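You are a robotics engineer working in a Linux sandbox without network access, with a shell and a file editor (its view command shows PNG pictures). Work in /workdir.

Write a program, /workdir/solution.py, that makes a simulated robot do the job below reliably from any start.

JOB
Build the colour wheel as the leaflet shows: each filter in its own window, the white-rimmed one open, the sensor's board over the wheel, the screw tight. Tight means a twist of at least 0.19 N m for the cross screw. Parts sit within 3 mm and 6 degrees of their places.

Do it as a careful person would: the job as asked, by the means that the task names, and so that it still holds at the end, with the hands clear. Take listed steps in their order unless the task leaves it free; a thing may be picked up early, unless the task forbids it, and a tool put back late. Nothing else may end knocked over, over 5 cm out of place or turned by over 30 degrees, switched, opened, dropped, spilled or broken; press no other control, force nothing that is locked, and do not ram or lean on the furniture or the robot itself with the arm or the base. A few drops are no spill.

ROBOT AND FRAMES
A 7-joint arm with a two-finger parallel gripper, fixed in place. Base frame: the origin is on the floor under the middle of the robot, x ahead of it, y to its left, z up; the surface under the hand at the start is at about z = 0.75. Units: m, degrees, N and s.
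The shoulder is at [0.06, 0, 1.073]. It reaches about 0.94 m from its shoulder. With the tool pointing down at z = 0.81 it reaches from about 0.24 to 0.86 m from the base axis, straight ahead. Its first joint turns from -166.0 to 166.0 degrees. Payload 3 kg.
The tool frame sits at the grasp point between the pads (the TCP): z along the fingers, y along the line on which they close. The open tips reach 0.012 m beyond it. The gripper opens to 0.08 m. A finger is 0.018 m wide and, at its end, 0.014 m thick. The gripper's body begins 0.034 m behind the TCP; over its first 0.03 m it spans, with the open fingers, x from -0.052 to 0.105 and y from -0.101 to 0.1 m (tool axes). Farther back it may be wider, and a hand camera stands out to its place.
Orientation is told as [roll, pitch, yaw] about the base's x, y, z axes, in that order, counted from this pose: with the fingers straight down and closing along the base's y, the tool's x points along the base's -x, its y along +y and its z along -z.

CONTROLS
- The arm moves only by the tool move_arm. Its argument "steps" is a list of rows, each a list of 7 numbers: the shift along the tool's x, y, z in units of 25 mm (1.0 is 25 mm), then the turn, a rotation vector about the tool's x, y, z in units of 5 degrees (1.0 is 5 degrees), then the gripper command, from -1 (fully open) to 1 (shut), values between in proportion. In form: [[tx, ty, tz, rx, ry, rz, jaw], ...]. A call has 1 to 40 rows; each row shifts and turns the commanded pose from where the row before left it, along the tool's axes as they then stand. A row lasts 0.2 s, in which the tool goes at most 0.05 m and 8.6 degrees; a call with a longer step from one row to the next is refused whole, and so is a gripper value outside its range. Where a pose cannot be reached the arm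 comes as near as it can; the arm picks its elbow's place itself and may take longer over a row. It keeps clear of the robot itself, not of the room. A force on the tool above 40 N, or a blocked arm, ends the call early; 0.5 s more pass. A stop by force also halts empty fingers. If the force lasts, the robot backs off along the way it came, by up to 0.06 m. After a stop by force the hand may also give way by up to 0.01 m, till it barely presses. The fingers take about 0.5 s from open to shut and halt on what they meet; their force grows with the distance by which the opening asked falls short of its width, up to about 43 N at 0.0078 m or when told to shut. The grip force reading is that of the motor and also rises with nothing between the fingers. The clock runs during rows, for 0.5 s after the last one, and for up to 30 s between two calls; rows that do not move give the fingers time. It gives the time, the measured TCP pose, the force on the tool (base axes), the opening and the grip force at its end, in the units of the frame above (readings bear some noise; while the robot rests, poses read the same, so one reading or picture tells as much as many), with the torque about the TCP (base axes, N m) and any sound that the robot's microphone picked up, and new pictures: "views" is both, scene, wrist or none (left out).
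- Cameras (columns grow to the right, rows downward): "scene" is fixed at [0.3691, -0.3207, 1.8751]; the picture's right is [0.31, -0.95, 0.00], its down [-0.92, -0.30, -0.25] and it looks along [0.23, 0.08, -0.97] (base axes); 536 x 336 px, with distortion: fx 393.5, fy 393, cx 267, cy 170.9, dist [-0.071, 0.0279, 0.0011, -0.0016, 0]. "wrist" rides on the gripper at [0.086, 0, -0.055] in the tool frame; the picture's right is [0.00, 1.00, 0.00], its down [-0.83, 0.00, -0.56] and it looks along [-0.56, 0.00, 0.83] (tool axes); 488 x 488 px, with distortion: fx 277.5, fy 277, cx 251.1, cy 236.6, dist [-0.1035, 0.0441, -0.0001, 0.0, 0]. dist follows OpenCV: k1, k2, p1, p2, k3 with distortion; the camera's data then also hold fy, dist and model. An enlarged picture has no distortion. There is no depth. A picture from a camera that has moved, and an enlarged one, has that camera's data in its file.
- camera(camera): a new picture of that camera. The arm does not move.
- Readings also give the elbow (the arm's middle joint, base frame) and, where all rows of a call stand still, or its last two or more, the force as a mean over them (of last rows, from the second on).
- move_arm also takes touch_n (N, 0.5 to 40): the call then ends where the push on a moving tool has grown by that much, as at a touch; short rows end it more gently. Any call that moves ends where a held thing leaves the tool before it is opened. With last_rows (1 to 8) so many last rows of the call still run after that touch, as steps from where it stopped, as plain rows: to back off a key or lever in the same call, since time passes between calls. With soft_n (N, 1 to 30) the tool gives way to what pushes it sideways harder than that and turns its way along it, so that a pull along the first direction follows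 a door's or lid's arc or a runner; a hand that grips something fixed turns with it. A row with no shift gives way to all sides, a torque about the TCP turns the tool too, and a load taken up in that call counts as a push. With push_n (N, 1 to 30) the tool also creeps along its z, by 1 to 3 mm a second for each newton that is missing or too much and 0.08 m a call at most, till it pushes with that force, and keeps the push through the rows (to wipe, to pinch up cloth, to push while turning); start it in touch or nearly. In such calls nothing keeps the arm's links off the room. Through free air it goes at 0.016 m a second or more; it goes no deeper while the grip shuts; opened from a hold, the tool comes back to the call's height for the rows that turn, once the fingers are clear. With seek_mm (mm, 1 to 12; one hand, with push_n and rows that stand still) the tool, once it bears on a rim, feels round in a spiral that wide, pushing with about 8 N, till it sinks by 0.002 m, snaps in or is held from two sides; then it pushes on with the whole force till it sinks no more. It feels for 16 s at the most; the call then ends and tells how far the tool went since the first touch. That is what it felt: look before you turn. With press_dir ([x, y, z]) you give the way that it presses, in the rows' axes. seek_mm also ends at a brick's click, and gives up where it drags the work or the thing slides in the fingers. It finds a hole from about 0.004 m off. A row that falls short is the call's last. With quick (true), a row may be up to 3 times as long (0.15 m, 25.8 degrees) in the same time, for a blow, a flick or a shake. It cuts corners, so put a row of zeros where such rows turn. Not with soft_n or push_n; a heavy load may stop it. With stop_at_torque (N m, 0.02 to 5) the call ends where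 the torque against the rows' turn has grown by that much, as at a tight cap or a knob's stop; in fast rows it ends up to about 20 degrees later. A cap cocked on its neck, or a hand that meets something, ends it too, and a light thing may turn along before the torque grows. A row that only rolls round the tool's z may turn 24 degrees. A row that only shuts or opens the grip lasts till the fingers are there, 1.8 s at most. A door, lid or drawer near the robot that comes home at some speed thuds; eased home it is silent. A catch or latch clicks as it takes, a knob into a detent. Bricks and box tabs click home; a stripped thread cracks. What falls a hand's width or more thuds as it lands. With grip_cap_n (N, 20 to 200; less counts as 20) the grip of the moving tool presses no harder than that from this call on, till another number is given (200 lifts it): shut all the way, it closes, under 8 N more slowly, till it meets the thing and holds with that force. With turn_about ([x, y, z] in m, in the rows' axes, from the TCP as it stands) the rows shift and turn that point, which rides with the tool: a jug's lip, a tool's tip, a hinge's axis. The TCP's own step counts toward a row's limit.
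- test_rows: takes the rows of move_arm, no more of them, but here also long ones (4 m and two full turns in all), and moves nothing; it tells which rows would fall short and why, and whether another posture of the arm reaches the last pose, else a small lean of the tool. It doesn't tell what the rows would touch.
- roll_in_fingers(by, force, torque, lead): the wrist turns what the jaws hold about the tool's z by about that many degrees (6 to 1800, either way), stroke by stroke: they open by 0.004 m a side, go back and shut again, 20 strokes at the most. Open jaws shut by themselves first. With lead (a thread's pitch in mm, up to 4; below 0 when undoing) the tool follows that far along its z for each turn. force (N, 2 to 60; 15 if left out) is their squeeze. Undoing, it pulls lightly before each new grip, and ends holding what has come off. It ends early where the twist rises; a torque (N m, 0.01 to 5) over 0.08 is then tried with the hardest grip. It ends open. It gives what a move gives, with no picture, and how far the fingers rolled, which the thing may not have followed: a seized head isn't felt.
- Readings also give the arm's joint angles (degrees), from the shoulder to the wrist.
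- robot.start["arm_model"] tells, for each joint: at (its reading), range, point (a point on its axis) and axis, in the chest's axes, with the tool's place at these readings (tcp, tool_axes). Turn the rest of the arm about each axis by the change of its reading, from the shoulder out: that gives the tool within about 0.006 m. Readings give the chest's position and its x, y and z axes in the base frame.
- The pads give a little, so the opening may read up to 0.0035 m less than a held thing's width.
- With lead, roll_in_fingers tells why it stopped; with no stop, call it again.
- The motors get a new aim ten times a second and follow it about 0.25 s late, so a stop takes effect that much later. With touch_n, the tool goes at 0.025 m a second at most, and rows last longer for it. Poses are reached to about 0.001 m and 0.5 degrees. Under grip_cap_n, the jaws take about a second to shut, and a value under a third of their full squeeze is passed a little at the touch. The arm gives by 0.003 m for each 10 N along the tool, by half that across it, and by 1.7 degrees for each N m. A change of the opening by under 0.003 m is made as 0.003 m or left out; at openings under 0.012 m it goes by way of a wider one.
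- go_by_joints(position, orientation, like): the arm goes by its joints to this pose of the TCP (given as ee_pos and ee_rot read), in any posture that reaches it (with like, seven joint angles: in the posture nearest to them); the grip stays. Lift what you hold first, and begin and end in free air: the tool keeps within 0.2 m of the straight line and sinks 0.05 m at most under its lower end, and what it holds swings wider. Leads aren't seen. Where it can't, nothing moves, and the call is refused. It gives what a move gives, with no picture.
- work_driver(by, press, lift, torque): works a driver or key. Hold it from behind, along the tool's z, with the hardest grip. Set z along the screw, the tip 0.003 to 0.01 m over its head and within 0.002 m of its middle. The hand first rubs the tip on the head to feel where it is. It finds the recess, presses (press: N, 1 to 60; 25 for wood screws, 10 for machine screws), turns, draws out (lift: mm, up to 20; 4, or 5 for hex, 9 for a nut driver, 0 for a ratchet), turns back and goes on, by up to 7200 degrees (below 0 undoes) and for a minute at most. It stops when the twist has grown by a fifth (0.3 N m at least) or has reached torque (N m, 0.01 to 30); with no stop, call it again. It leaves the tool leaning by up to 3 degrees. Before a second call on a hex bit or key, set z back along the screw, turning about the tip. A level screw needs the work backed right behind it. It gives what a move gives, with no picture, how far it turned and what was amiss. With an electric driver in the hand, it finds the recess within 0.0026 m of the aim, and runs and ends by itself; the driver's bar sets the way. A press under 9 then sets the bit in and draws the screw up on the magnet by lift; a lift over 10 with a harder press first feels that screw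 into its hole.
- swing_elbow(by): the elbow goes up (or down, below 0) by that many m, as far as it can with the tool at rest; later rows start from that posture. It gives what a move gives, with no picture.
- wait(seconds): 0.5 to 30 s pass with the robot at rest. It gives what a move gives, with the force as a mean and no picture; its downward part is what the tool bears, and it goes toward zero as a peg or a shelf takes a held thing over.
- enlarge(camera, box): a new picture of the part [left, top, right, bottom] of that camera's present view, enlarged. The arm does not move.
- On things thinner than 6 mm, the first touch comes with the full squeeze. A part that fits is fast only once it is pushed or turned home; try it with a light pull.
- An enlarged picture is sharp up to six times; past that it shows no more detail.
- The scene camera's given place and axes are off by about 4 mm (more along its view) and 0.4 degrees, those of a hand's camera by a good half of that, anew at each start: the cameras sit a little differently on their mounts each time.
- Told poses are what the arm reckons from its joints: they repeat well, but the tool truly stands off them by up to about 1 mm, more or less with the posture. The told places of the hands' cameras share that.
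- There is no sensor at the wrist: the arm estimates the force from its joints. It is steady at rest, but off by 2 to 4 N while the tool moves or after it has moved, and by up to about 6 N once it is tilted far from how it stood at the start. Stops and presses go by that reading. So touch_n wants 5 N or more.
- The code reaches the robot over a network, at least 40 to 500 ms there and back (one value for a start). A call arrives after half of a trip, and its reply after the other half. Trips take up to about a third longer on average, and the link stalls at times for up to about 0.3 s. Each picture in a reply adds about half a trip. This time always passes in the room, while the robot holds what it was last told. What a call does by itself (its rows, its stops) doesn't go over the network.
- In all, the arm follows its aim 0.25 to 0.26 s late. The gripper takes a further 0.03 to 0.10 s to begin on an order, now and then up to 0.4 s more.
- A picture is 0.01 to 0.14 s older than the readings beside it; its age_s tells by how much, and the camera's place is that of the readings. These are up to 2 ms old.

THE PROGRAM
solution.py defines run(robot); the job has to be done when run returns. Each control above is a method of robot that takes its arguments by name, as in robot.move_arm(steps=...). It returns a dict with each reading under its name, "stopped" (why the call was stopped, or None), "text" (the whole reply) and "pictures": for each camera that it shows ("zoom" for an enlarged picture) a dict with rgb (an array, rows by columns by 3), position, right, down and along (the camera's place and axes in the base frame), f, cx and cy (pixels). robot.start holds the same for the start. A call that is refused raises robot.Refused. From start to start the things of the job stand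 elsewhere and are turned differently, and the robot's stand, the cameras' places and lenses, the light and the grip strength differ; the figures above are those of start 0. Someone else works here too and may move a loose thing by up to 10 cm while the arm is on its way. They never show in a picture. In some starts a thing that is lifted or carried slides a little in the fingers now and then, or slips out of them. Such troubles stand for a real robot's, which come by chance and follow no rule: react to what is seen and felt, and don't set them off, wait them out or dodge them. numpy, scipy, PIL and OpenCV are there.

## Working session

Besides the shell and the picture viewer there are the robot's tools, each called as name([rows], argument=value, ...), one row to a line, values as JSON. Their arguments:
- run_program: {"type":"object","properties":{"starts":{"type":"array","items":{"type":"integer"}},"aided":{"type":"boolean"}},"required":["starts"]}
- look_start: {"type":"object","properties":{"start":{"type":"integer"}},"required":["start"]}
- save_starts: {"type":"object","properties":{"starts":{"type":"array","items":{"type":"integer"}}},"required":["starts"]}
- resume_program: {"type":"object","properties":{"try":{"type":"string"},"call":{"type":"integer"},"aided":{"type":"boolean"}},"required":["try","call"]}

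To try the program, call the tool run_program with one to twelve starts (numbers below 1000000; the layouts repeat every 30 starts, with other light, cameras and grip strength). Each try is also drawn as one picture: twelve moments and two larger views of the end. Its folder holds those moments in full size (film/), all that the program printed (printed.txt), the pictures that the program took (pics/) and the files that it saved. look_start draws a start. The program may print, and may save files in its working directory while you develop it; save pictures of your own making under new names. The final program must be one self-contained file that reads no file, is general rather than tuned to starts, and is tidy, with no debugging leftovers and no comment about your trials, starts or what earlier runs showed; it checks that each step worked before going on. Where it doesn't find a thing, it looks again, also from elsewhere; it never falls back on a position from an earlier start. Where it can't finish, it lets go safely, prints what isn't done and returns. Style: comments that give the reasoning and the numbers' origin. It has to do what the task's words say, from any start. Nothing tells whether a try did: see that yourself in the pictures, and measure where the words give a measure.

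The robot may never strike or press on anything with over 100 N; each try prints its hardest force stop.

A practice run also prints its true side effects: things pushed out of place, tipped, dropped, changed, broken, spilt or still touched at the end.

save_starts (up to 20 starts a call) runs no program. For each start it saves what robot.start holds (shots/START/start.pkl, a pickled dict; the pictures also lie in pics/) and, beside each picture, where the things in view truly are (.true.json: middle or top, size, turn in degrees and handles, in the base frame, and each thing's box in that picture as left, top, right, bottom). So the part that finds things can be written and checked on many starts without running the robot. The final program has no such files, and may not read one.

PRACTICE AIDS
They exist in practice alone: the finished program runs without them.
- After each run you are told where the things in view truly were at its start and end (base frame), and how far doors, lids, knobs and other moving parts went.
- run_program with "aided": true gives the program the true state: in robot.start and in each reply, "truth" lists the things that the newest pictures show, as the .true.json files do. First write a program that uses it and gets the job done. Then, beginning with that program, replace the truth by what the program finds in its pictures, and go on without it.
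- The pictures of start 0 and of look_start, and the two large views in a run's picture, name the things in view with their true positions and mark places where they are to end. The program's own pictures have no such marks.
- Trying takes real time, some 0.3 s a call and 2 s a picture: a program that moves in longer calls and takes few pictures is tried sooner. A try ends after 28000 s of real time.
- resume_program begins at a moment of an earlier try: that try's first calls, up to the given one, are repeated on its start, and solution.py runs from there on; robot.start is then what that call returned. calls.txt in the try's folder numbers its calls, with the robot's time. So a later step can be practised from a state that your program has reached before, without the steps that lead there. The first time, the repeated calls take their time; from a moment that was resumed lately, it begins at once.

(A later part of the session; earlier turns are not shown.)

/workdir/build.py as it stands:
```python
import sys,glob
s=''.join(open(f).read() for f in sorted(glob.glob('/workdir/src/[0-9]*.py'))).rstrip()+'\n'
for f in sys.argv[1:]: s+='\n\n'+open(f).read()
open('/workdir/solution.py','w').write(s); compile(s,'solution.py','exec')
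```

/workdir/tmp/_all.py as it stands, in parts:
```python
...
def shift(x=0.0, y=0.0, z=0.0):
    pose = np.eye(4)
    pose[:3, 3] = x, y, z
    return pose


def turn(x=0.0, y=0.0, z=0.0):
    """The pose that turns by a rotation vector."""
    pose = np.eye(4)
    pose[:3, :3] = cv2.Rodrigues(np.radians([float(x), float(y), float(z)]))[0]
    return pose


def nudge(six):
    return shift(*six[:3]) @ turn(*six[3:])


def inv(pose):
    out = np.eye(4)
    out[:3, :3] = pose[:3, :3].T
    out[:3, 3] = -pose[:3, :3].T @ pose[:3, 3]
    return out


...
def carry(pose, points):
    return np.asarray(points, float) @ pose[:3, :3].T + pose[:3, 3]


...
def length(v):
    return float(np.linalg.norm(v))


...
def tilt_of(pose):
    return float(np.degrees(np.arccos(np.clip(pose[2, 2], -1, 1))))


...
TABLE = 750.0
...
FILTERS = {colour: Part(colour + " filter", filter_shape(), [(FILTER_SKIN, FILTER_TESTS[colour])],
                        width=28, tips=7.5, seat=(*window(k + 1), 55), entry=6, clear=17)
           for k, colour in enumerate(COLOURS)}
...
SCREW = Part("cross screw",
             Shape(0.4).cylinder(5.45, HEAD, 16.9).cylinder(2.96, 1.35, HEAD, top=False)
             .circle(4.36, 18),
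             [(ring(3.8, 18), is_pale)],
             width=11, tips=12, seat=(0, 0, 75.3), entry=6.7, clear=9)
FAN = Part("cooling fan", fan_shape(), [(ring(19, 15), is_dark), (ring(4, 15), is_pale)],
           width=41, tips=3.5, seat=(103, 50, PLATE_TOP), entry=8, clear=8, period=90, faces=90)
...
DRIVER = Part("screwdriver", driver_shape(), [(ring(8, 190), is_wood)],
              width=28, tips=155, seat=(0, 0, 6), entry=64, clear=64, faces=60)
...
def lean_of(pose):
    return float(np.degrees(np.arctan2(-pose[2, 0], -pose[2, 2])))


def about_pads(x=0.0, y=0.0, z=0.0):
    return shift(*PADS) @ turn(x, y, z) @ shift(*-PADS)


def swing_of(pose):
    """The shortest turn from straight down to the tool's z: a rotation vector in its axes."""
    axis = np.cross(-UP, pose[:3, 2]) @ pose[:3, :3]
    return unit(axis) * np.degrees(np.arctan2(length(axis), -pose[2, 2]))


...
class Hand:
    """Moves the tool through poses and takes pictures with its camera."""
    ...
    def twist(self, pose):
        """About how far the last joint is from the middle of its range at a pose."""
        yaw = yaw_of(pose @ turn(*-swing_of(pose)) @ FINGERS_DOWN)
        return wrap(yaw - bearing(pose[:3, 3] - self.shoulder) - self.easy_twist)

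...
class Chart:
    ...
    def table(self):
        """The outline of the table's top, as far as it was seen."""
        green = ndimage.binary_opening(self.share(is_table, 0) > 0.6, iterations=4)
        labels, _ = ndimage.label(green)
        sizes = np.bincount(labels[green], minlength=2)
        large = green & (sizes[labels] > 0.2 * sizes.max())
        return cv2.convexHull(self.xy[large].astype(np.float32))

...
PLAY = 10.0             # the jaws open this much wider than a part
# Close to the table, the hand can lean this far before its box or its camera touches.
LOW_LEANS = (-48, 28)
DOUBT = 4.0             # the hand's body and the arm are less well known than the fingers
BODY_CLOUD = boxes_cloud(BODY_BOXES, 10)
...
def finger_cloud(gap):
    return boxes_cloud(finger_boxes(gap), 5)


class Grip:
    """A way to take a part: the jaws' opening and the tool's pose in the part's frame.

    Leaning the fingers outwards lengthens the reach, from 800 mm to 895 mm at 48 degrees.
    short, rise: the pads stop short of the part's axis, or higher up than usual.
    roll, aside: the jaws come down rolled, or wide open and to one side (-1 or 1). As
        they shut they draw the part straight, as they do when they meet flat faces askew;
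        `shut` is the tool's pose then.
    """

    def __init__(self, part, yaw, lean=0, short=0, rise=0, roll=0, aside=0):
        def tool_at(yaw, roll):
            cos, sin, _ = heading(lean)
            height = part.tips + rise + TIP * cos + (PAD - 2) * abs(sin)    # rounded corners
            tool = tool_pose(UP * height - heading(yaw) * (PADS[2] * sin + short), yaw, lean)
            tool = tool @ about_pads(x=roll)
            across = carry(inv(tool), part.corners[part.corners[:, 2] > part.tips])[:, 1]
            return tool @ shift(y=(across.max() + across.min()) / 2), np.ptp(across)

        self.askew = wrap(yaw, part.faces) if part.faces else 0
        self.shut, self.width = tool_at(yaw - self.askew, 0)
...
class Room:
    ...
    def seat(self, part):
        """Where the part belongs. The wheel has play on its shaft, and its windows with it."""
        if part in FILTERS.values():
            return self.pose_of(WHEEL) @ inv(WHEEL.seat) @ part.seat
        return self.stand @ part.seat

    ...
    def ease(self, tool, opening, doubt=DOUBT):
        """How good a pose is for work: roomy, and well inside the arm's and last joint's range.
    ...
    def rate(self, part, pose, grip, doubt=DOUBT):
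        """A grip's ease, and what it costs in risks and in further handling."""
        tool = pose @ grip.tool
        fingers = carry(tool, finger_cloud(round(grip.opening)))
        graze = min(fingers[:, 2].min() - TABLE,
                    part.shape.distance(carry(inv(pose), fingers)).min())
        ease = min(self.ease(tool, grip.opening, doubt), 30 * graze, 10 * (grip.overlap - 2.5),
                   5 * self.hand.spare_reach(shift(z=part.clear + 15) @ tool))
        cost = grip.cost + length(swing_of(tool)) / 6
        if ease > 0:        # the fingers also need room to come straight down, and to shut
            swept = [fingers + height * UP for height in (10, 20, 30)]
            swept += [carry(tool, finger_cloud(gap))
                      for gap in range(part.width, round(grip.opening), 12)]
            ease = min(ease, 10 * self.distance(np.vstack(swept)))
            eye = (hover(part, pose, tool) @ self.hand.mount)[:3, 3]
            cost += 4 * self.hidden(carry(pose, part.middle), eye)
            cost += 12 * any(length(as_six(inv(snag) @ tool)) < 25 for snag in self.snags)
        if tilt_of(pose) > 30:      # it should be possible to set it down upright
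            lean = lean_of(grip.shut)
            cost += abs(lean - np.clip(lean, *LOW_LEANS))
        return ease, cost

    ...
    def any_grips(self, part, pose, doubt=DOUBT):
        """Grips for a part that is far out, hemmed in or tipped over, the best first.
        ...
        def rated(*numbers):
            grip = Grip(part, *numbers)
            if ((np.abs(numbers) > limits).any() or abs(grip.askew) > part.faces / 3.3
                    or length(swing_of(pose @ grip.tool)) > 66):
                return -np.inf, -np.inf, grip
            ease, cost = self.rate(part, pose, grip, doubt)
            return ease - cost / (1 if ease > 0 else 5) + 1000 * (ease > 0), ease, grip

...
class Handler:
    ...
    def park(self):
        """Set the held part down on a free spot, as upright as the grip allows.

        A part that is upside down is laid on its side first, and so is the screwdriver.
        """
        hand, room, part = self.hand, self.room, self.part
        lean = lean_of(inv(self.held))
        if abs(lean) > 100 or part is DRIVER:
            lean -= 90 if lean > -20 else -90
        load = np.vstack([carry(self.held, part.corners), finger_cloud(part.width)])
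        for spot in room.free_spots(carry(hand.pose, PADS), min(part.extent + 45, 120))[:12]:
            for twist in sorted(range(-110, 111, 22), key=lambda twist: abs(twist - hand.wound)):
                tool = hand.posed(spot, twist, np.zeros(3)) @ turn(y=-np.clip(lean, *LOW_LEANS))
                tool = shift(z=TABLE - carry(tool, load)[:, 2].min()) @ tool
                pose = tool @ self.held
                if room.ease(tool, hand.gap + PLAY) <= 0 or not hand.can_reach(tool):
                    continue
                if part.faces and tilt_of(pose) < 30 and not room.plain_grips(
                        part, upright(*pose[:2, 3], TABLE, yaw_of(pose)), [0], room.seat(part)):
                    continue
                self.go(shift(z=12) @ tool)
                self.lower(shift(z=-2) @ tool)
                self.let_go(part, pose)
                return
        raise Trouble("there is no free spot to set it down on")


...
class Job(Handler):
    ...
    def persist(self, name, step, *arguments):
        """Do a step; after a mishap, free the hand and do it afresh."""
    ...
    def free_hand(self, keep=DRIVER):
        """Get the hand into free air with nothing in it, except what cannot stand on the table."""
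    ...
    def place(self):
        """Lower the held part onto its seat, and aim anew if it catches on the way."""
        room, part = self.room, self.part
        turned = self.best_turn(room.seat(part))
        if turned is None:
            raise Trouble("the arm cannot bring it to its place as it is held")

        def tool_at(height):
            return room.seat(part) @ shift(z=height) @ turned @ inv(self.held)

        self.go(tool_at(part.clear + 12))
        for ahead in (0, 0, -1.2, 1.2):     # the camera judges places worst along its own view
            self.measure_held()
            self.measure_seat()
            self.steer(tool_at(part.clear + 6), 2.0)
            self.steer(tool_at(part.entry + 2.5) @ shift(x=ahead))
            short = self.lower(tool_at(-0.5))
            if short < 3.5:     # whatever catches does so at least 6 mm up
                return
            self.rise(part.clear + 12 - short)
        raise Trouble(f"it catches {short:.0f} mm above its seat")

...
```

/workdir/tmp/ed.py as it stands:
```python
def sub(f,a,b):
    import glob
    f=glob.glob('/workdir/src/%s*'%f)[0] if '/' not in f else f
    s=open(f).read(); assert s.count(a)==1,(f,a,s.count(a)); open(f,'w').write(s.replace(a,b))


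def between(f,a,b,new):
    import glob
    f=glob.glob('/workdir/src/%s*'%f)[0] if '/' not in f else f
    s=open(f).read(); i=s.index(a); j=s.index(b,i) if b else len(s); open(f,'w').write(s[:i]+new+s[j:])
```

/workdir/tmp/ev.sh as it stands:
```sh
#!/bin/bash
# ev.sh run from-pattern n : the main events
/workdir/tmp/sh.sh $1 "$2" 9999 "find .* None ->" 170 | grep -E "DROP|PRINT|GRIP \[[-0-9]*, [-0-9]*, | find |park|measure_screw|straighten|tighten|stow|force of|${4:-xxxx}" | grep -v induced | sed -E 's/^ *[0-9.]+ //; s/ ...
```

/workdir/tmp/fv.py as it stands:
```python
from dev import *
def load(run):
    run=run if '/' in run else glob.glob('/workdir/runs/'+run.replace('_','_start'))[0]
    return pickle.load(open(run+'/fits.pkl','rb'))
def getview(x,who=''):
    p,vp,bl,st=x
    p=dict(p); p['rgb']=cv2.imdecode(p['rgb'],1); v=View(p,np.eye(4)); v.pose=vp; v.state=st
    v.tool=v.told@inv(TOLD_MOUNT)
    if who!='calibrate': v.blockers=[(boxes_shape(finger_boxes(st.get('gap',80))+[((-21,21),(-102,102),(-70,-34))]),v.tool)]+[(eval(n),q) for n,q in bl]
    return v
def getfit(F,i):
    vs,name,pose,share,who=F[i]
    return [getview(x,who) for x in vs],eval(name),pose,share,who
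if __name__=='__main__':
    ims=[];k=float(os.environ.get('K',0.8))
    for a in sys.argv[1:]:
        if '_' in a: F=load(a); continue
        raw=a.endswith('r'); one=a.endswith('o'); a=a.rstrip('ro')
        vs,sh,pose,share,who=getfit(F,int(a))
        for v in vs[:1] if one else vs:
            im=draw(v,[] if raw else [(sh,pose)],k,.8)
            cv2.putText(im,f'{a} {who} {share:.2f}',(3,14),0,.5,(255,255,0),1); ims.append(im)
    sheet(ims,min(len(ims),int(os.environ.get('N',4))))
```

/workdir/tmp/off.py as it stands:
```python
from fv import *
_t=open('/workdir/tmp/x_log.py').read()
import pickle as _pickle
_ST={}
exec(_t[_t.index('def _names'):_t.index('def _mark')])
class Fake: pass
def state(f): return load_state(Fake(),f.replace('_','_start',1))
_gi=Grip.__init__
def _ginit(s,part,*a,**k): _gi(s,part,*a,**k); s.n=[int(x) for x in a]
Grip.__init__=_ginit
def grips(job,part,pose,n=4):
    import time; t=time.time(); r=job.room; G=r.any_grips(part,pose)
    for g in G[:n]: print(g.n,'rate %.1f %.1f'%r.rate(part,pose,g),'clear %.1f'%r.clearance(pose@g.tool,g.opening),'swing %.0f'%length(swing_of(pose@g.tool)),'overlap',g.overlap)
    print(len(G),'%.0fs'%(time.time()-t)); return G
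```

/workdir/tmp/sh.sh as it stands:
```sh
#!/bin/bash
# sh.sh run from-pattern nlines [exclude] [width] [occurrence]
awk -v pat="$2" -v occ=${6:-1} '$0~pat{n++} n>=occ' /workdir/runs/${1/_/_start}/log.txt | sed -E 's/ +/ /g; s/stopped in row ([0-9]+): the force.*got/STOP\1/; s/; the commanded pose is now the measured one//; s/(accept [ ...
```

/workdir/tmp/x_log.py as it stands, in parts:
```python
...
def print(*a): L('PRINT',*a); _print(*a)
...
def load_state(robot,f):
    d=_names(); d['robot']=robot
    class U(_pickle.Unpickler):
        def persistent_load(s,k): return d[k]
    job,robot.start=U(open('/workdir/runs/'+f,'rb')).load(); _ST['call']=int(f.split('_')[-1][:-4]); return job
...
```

```bash
cd /workdir/tmp; cat > /tmp/t.py <<'EOF'
import sys; sys.path.insert(0,'/workdir/tmp')
from off import *
job=state('035_7/state_368.pkl'); r=job.room
pose=nudge([578.5,-378,752.7,-77.1,9.8,0.6])
print(carry(pose,SCREW.corners)[:,2].min(), tilt_of(pose))
for yaw in (83,263):
  out=[]
  for lean in range(-80,81,8):
    if length(swing_of(pose@Grip(SCREW,yaw,lean).tool))>66: continue
    b=max((r.rate(SCREW,pose,Grip(SCREW,yaw,lean,s,ri))[0],s,ri) for s in range(-12,13,1) for ri in range(-6,5,2))
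    g=Grip(SCREW,yaw,lean,*b[1:])
    out.append((lean,round(b[0],1),b[1],b[2],g.overlap,int(r.hand.twist(pose@g.tool))))
  print(yaw,[tuple(float(x) for x in o) for o in out])
EOF
python3 /tmp/t.py
```

```text
750.0973956717286 77.71989653887428
83 [(16.0, -157.3, 12.0, 4.0, 0.0, 72.0), (24.0, -84.2, 12.0, -2.0, 0.0, 73.0), (32.0, -46.1, 12.0, -6.0, 0.0, 73.0), (40.0, -20.7, 9.0, -6.0, 2.25, 73.0), (48.0, -1.8, 8.0, -6.0, 2.75, 73.0), (56.0, 10.7, 7.0, -6.0, 4.0, 73.0), (64.0, 12.3, 4.0, 0.0, 4.0, 72.0), (72.0, 12.3, 4.0, 0.0, 4.0, 72.0), (80.0, 12.3, 3.0, 0.0, 4.0, 72.0)]
263 [(-80.0, 11.0, -8.0, -6.0, 4.0, -106.0), (-72.0, 9.4, -8.0, -6.0, 3.5, -106.0), (-64.0, -24.9, -9.0, -6.0, 0.75, -106.0), (-56.0, -65.4, -12.0, 4.0, 0.0, -107.0), (-48.0, -68.5, -5.0, -4.0, 4.0, -107.0), (-40.0, -71.3, -11.0, 4.0, 0.0, -107.0), (-32.0, -87.8, -12.0, 4.0, 0.0, -107.0), (-24.0, -143.2, -12.0, 4.0, 0.0, -107.0), (-16.0, -195.0, -12.0, 4.0, 0.0, -107.0)]
```

```bash
cd /workdir && cat > /tmp/e.py <<'EOF'
import sys; sys.path.insert(0,'/workdir/tmp')
from ed import *
sub('70','''# Close to the table, the hand can lean this far before its box or its camera touches.
LOW_LEANS = (-48, 28)
''','''# The hand can lean this far before its box or its camera touches: when it is close to the
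# table, and when it is at the top of the shaft.
LOW_LEANS, HIGH_LEANS = (-48, 28), (-58, 56)
''')
sub('70','''            cost += abs(lean - np.clip(lean, *LOW_LEANS))
''','''            cost += 2 * abs(lean - np.clip(lean, *(HIGH_LEANS if part is SCREW else LOW_LEANS)))
''') if 0 else sub('70','''            cost += abs(lean - np.clip(lean, *LOW_LEANS))
''','''            cost += abs(lean - np.clip(lean, *(HIGH_LEANS if part is SCREW else LOW_LEANS)))
''')
sub('80','''        lean = lean_of(inv(self.held))
        if abs(lean) > 100 or part is DRIVER:
''','''        lean, wish = lean_of(inv(self.held)), hand.wound
        if abs(lean) > 55:      # it will lie on its side; crosswise, it can be taken from both ends
            wish = np.copysign(90, wish)
        if abs(lean) > 100 or part is DRIVER:
''')
sub('80','key=lambda twist: abs(twist - hand.wound))','key=lambda twist: abs(twist - wish))')
EOF
python3 /tmp/e.py; cd tmp; cat > /tmp/t.py <<'EOF'
import sys; sys.path.insert(0,'/workdir/tmp')
from off import *
job=state('035_7/state_368.pkl'); r=job.room; seat=r.seat(SCREW)
for a in range(0,360,40):
    pose=shift(578.5,-378,752.7)@turn(z=a)@turn(-77.1,9.8,0.6)
    g=r.any_grips(SCREW,pose)[0]
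    print(a,g.n,'rate %.1f %.1f'%r.rate(SCREW,pose,g),g.overlap,'twist %.0f'%r.hand.twist(pose@g.tool),'seat %.1f'%max(r.ease(seat@t@g.tool,21) for t in SCREW.turns))
EOF
python3 /tmp/t.py
```

```text
0 [80, 72, 4, 0, 0, 0] rate 12.3 19.0 4.0 twist 72 seat -20.6
40 [260, -56, -8, -10, 0, 0] rate 8.9 11.0 4.0 twist -67 seat -4.8
80 [255, -74, -6, 0, 0, 0] rate 14.0 20.3 4.0 twist -27 seat -17.2
120 [260, -60, -6, -4, 0, 0] rate 11.8 9.3 4.0 twist 15 seat -4.5
160 [260, -60, -6, -4, 0, 0] rate 11.8 9.3 4.0 twist 55 seat -4.5
200 [260, -60, -6, -4, 0, 0] rate 11.5 9.3 4.0 twist 94 seat -4.5
240 [260, -60, -6, -4, 0, 0] rate 7.6 9.3 4.0 twist 133 seat -4.5
280 [90, 74, 6, 0, 0, 0] rate 14.8 22.4 4.0 twist -5 seat -21.2
320 [85, 60, 8, -10, 0, 0] rate 11.5 14.3 4.0 twist 34 seat -6.1
```

```bash
cd /workdir && cat > /tmp/e.py <<'EOF'
import sys; sys.path.insert(0,'/workdir/tmp')
from ed import *
sub('70','''        `shut` is the tool's pose then.
    """

    def __init__(self, part, yaw, lean=0, short=0, rise=0, roll=0, aside=0):
''','''        `shut` is the tool's pose then.
    lying: the pose of a part that has tipped over, to keep the fingers above the table.
    """

    def __init__(self, part, yaw, lean=0, short=0, rise=0, roll=0, aside=0, lying=None):
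''')
sub('70','''            tool = tool @ about_pads(x=roll)
''','''            tool = tool @ about_pads(x=roll)
            if lying is not None:
                lowest = carry(lying @ tool, finger_cloud(part.width + PLAY))[:, 2].min()
                tool = shift(*max(0, TABLE + 0.5 - lowest) * lying[2, :3]) @ tool
''')
sub('70','''            grip = Grip(part, *numbers)
''','''            grip = Grip(part, *numbers, lying=pose if tilt_of(pose) > 30 else None)
''')
EOF
python3 /tmp/e.py; cd tmp; python3 /tmp/t.py
```

```text
0 [85, 62, 0, -4, 0, 0] rate 12.2 10.0 3.75 twist 74 seat -2.4
40 [260, -58, 0, -10, 0, 0] rate 8.5 6.6 4.0 twist -67 seat -5.7
80 [255, -72, 0, -2, 0, 0] rate 12.0 16.2 3.75 twist -27 seat -11.6
120 [260, -58, 0, -8, 0, 0] rate 14.5 6.0 4.0 twist 14 seat -3.7
160 [260, -56, 0, -8, 0, 0] rate 13.0 6.3 4.0 twist 55 seat -3.0
200 [260, -56, 0, -8, 0, 0] rate 11.5 6.3 4.0 twist 94 seat -3.0
240 [85, 56, 4, -8, 0, 0] rate 13.3 8.3 4.0 twist -45 seat -3.3
280 [90, 68, 2, -8, 0, 0] rate 11.9 17.7 3.75 twist -4 seat -5.8
320 [85, 58, 2, -10, 0, 0] rate 9.3 9.6 4.0 twist 34 seat -6.3
```

```bash
cd /workdir && for r in 035_start7:368 032_start22:703 031_start21:406; do grep -m1 " c${r#*:} " runs/${r%:*}/log.txt | cut -c1-100;  grep " c${r#*:} >>>" runs/${r%:*}/log.txt | cut -c1-100; done; grep -n "DROP" runs/031_start21/log.txt | cut -c1-100 | tail -4
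```

```text
 612.8 c368     move 4  (588.7 -164.0 905.4) (-4.4 7.0 10.2) F (-1.3 -0.8 -0.9) gap 0.0  J 106 -32 -
 612.8 c368 >>> free_hand
1390.2 c703     move 5  (676.5 -177.4 920.8) (10.9 6.5 11.7) F (0.4 1.1 -0.4) gap 0.0  J -22 32 5 95
1390.2 c703 >>> install cooling fan
 836.3 c406     move 6  (535.3 343.4 941.5) (0.6 0.7 86.6) F (2.5 0.5 -1.0) gap 0.0  J 16 17 21 117 
 836.3 c406 >>> install purple filter
370: 529.4 c248 !!! DROP orange filter [589.63 416.21 845.20 0.03 -0.36 23.50] frac 8/12
445: 631.8 c296 !!! DROP red filter [540.70 357.55 833.70 0.33 0.13 13.90] frac 22/22
526: 732.3 c350 !!! DROP pink filter [492.14 389.91 834.17 -0.11 -0.05 20.11] frac 7/9
605: 829.7 c402 !!! DROP purple filter [536.53 368.18 850.31 0.45 0.24 16.60] frac 10/15
```

```bash
cd /workdir && cat > /tmp/t.py <<'EOF'
import sys; sys.path.insert(0,'/workdir/tmp')
from off import *
for s in ('032_22/state_703.pkl','031_21/state_406.pkl'):
    job=state(s); print(list(job.finder.__dict__), hasattr(job.hand,'straight_elbow'), [p.name for p in job.last_seen][-1:])
EOF
python3 /tmp/t.py
```

```text
['hand', 'room', 'records'] False ['cooling fan']
['hand', 'room', 'records'] False ['purple filter']
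```

```bash
cd /workdir && cat > tmp/x_res.py <<'EOF'
def run(robot):
    t=robot.start['time']
    f=min({612.8:'035_start7/state_368.pkl',1390.2:'032_start22/state_703.pkl',836.3:'031_start21/state_406.pkl'}.items(),key=lambda kv:abs(kv[0]-t))[1]
    job=load_state(robot,f); job.hand.straight_elbow=Hand(robot).straight_elbow
    job.free_hand()
    part={'035':SCREW,'032':FAN,'031':FILTERS['purple']}[f[:3]]
    job.persist(part.name,job.install,part)
    if part is SCREW: job.persist('screw',job.start_screw)
EOF
python3 build.py tmp/x_res.py tmp/x_log.py
```

```text
(no output)
```

resume_program(try="035_start7", call=368)

```text
start 7: the program ran to its end; ended at 934 s after 137 calls; force stops 0; side effects: none; picture: runs/037_start7/film.png
truly, at the start (base frame, m): shaft spacer middle [0.723, 0.15, 0.756], turned -54.0 degrees; wheel disc middle [0.61, 0.059, 0.757], turned 93.0 degrees; red filter middle [0.737, -0.199, 0.758], turned 78.0 degrees; orange filter middle [0.45, -0.271, 0.758], turned -153.0 degrees; yellow filter middle [0.379, -0.289, 0.758], turned -26.0 degrees; green filter middle [0.564, -0.338, 0.758], turned 171.0 degrees; teal filter middle [0.399, -0.355, 0.758], turned -33.0 degrees; blue filter middle [0.522, -0.527, 0.758], turned -17.0 degrees; purple filter middle [0.455, -0.501, 0.758], turned -59.0 degrees; pink filter middle [0.641, -0.418, 0.758], turned 67.0 degrees; retaining disc middle [0.432, 0.139, 0.756], turned 91.0 degrees; home sensor middle [0.631, 0.248, 0.764], turned -130.0 degrees; cooling fan middle [0.692, 0.279, 0.757], turned 61.0 degrees
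truly, at the end (base frame, m): wheel disc middle [0.625, -0.15, 0.814], turned -89.0 degrees; red filter middle [0.588, -0.182, 0.813], turned 79.0 degrees; orange filter middle [0.617, -0.199, 0.813], turned -1.0 degrees; yellow filter middle [0.651, -0.192, 0.813], turned -5.0 degrees; green filter middle [0.672, -0.166, 0.813], turned 152.0 degrees; teal filter middle [0.671, -0.131, 0.813], turned 66.0 degrees; blue filter middle [0.649, -0.106, 0.813], turned 15.0 degrees; purple filter middle [0.615, -0.101, 0.813], turned -18.0 degrees; pink filter middle [0.586, -0.118, 0.813], turned 78.0 degrees; retaining disc middle [0.625, -0.15, 0.827], turned 30.0 degrees; home sensor middle [0.631, 0.248, 0.764], turned -130.0 degrees; cooling fan middle [0.692, 0.279, 0.757], turned 61.0 degrees; cross screw middle [0.625, -0.15, 0.832], turned -85.0 degrees; screw holder middle [0.695, -0.36, 0.758], turned -90.0 degrees; cross screwdriver middle [0.791, -0.437, 0.851], turned -109.0 degrees; leaflet middle [0.973, -0.132, 0.883], turned -92.0 degrees
cross screw: it catches 9 mm above its seat
```

resume_program(try="032_start22", call=703)

```text
start 22: the program ran to its end; ended at 1512 s after 49 calls; force stops 0; side effects: none; picture: runs/038_start22/film.png
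truly, at the start (base frame, m): shaft spacer middle [0.75, -0.263, 0.756], turned -117.0 degrees; wheel disc middle [0.598, -0.036, 0.757], turned 85.0 degrees; red filter middle [0.483, -0.315, 0.758], turned -17.0 degrees; orange filter middle [0.553, -0.589, 0.758], turned 47.0 degrees; yellow filter middle [0.471, -0.483, 0.758], turned 83.0 degrees; green filter middle [0.492, -0.192, 0.758], turned 130.0 degrees; teal filter middle [0.525, -0.416, 0.758], turned 127.0 degrees; blue filter middle [0.529, -0.48, 0.758], turned 52.0 degrees; purple filter middle [0.797, -0.477, 0.758], turned -40.0 degrees; pink filter middle [0.605, -0.516, 0.758], turned 134.0 degrees; retaining disc middle [0.78, -0.119, 0.756], turned -8.0 degrees; home sensor middle [0.761, 0.09, 0.764], turned -13.0 degrees; cooling fan middle [0.632, 0.092, 0.757], turned 33.0 degrees; cross screw middle [0.81, -0.307, 0.759], turned 159.0 degrees
truly, at the end (base frame, m): wheel disc middle [0.625, -0.25, 0.814], turned -92.0 degrees; red filter middle [0.584, -0.281, 0.814], turned -21.0 degrees; orange filter middle [0.614, -0.299, 0.813], turned 74.0 degrees; yellow filter middle [0.648, -0.294, 0.813], turned -29.0 degrees; green filter middle [0.671, -0.269, 0.813], turned 138.0 degrees; teal filter middle [0.672, -0.235, 0.813], turned -59.0 degrees; purple filter middle [0.618, -0.201, 0.813], turned -14.0 degrees; pink filter middle [0.588, -0.216, 0.813], turned 152.0 degrees; retaining disc middle [0.625, -0.25, 0.827], turned -13.0 degrees; home sensor middle [0.761, 0.09, 0.764], turned -13.0 degrees; cooling fan middle [0.675, -0.353, 0.803], turned 180.0 degrees; screw holder middle [0.693, -0.46, 0.758], turned -89.0 degrees; cross screwdriver middle [0.746, -0.606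, 0.851], turned -85.0 degrees; tool block middle [0.745, -0.607, 0.785], turned -87.0 degrees; leaflet middle [0.999, -0.3, 0.883], turned -96.0 degrees
```

resume_program(try="031_start21", call=406)

```text
start 21: the program ran to its end; ended at 965 s after 50 calls; force stops 0; side effects: none; picture: runs/039_start21/film.png
truly, at the start (base frame, m): shaft spacer middle [0.533, 0.57, 0.756], turned 69.0 degrees; wheel disc middle [0.332, 0.359, 0.757], turned 26.0 degrees; red filter middle [0.608, -0.016, 0.758], turned 49.0 degrees; orange filter middle [0.627, 0.532, 0.758], turned 176.0 degrees; yellow filter middle [0.712, 0.059, 0.758], turned -94.0 degrees; green filter middle [0.473, 0.241, 0.758], turned -111.0 degrees; teal filter middle [0.739, 0.22, 0.758], turned 172.0 degrees; blue filter middle [0.781, 0.175, 0.758], turned 138.0 degrees; purple filter middle [0.607, 0.215, 0.758], turned -166.0 degrees; pink filter middle [0.468, 0.32, 0.758], turned 100.0 degrees; retaining disc middle [0.444, 0.615, 0.756], turned 69.0 degrees; home sensor middle [0.308, 0.513, 0.764], turned 85.0 degrees; cooling fan middle [0.467, 0.759, 0.757], turned 153.0 degrees
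truly, at the end (base frame, m): wheel disc middle [0.548, 0.407, 0.814], turned -46.0 degrees; red filter middle [0.543, 0.357, 0.813], turned 58.0 degrees; orange filter middle [0.576, 0.365, 0.813], turned -131.0 degrees; yellow filter middle [0.596, 0.393, 0.813], turned 96.0 degrees; green filter middle [0.594, 0.427, 0.813], turned -95.0 degrees; teal filter middle [0.739, 0.22, 0.758], turned 172.0 degrees; blue filter middle [0.781, 0.175, 0.758], turned 138.0 degrees; purple filter middle [0.508, 0.436, 0.813], turned -43.0 degrees; pink filter middle [0.499, 0.403, 0.813], turned 112.0 degrees; retaining disc middle [0.444, 0.615, 0.756], turned 69.0 degrees; cooling fan middle [0.467, 0.759, 0.757], turned 153.0 degrees; screw holder middle [0.746, 0.308, 0.758], turned -45.0 degrees; leaflet middle [0.762, 0.639, 0.883], turned -34.0 degrees; cross screwdriver middle [0.928, 0.282, 0.851], turned -20.0 degrees
purple filter: stopped in row 28: the held thing left the tool; the commanded pose is now the measured one
```

```bash
cd /workdir; tmp/ev.sh 037_7 "c" 14 "lower|measure_held"; echo; tmp/ev.sh 038_22 "c" 10;  echo; tmp/ev.sh 039_21 "c" 10
```

```text
c379 find cross screw (587.4 -165.1 889.2) -> [614.4 -282.0 766.6 113.8 3.6 7.0]
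c380 GRIP [280, 74, 0, -2, 0, 0] twist -100.1 spare 108.1 clear 0.8
c389 fit#22 measure_held SCREW.shape 0.9 [613.3 -282.5 777.3 115.0 5.2 8.4]
c389 measure_held -> None [-12.0 -0.1 -15.8 51.6 62.6 67.9] gap 9.5
c392 lower -> 2.4
c394 park -> None
c402 find cross screw (579.5 -378.7 757.0) -> [576.8 -374.9 753.0 65.0 43.2 2.3]
c403 GRIP [305, 54, 0, -8, 0, 0] twist -62.3 spare 63.4 clear 21.5
c410 fit#39 measure_held SCREW.shape 0.7 [576.8 -375.6 762.9 65.9 41.5 0.5]
c410 measure_held -> None [-9.2 0.6 -19.7 27.5 48.3 49.8] gap 9.5
c414 fit#40 measure_held SCREW.shape 0.7 [624.5 -149.2 845.9 -0.1 -0.8 69.8]
c414 measure_held -> None [-8.8 0.6 -20.0 27.5 47.5 49.7] gap 9.5
c423 lower -> 3.9
c425 fit#42 measure_held SCREW.shape 0.7 [627.2 -149.9 845.8 -1.2 -2.6 69.8]

c712 find cooling fan (676.9 -176.4 889.6) -> [651.7 -157.1 773.6 -89.5 9.0 7.9]
c713 GRIP [80, 32, 6, 0, 0, 0] twist 58.0 spare 182.9 clear 7.4
c725 park -> None
c733 find cooling fan (660.0 -40.7 758.3) -> [659.6 -40.0 750.2 0.0 0.0 39.3]

c417 find purple (533.7 343.7 898.9) -> [517.2 367.7 812.7 -34.9 -44.1 -0.5]
c418 GRIP [315, -48, -4, 0, 0, 0] twist -128.0 spare 244.5 clear 2.1
c427 PRINT purple: stopped in row 28: the held thing left the tool
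c436 find purple (435.5 311.2 819.9) -> [432.9 317.9 750.1 0.2 -0.3 0.0]
```

```bash
cd /workdir && tmp/ev.sh 037_7 "c425 " 40 "lower|> None .* gap" | grep -v "fit#" | cut -c1-110 | head -20
```

```text
c425 measure_held -> None [-7.7 0.6 -20.8 26.2 45.3 50.1] gap 9.5
c434 lower -> 8.8
c436 measure_held -> None [-9.0 0.6 -19.8 27.4 48.3 49.6] gap 9.5
c445 lower -> 4.1
c447 measure_held -> None [-8.0 0.6 -20.6 26.0 46.0 50.1] gap 9.5
c452 lower -> 8.6
c453 PRINT cross screw: it catches 9 mm above its seat
c457 lower -> 2.9
c459 park -> None
c467 find cross screw (489.3 -227.8 757.7) -> [485.6 -226.6 752.6 43.7 63.7 9.3]
c468 GRIP [150, -80, 0, 0, 0, 0] twist 136.3 spare 300.3 clear 2.1
c475 measure_held -> None [20.5 -0.3 -13.7 99.3 -28.2 -119.5] gap 9.5
c483 measure_held -> None [20.6 -0.3 -13.6 99.6 -28.4 -119.3] gap 9.5
c489 lower -> 3.1
c505 measure_screw -> 1.6
```

```bash
cd /workdir && for d in runs/0{29,3[0-7]}_*; do echo -n "${d#runs/}: "; grep -h "measure_screw ->" $d/log.txt 2>/dev/null | awk '{printf $NF" "}'; echo -n "| "; done; echo; tmp/sh.sh 037_7 "c489 " 40 "move|test|steer" 230 | head -14
```

```text
029_start12: 2.09 6.39 | 029_start9: 2.94 6.38 | 030_start0: | 030_start21: | 031_start0: | 031_start21: | 032_start22: 2.60 6.28 | 032_start3: | 033_start3: | 034_start3: | 035_start5: 2.60 6.41 | 035_start7: | 036_start7: 2.03 | 037_start7: 1.67 | 
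 841.9 c489 lower -> 3.13
 841.9 c489 place -> None
 844.6 c492 fit#70 inspect SCREW.shape 0.94 [625.64 -150.68 825.14 -0.52 0.88 130.11]
 844.6 c492 accept cross screw  -> True off [0.20 0.47 0.19 0.89 -0.20 -139.92]
 844.6 c492 >>> start_screw
 850.2 c494 fit#71 confirm SCREW.shape 0.87 [625.64 -149.80 825.94 0.00 0.00 -14.92]
 920.9 c497 roll 0 {'by': 1080.0, 'lead': 1.0} (624.2 -150.9 850.3) (0.0 0.2 28.0) F (-0.7 0.3 1.6) gap 17.3 fingers rolled: 1080.0 | strokes: 8 J 102 -57 -111 115 -65 60 -4
 933.5 c505 fit#72 inspect SCREW.shape 0.84 [625.26 -149.92 823.28 -0.24 0.25 -89.96]
 933.5 c505 accept cross screw  -> True off [-0.57 0.09 -1.67 -0.29 0.12 -0.00]
 933.5 c505 measure_screw -> 1.67
 933.5 c505 END cpu 59.04
```

```bash
cd /workdir && cat > /tmp/e.py <<'EOF'
import sys; sys.path.insert(0,'/workdir/tmp')
from ed import *
sub('90','''            if short < 3.5:     # whatever catches does so at least 6 mm up
''','''            if short < min(part.entry - 2.2, 5):    # it is past where it could catch
''')
EOF
python3 /tmp/e.py; python3 build.py tmp/x_log.py
```

```text
(no output)
```

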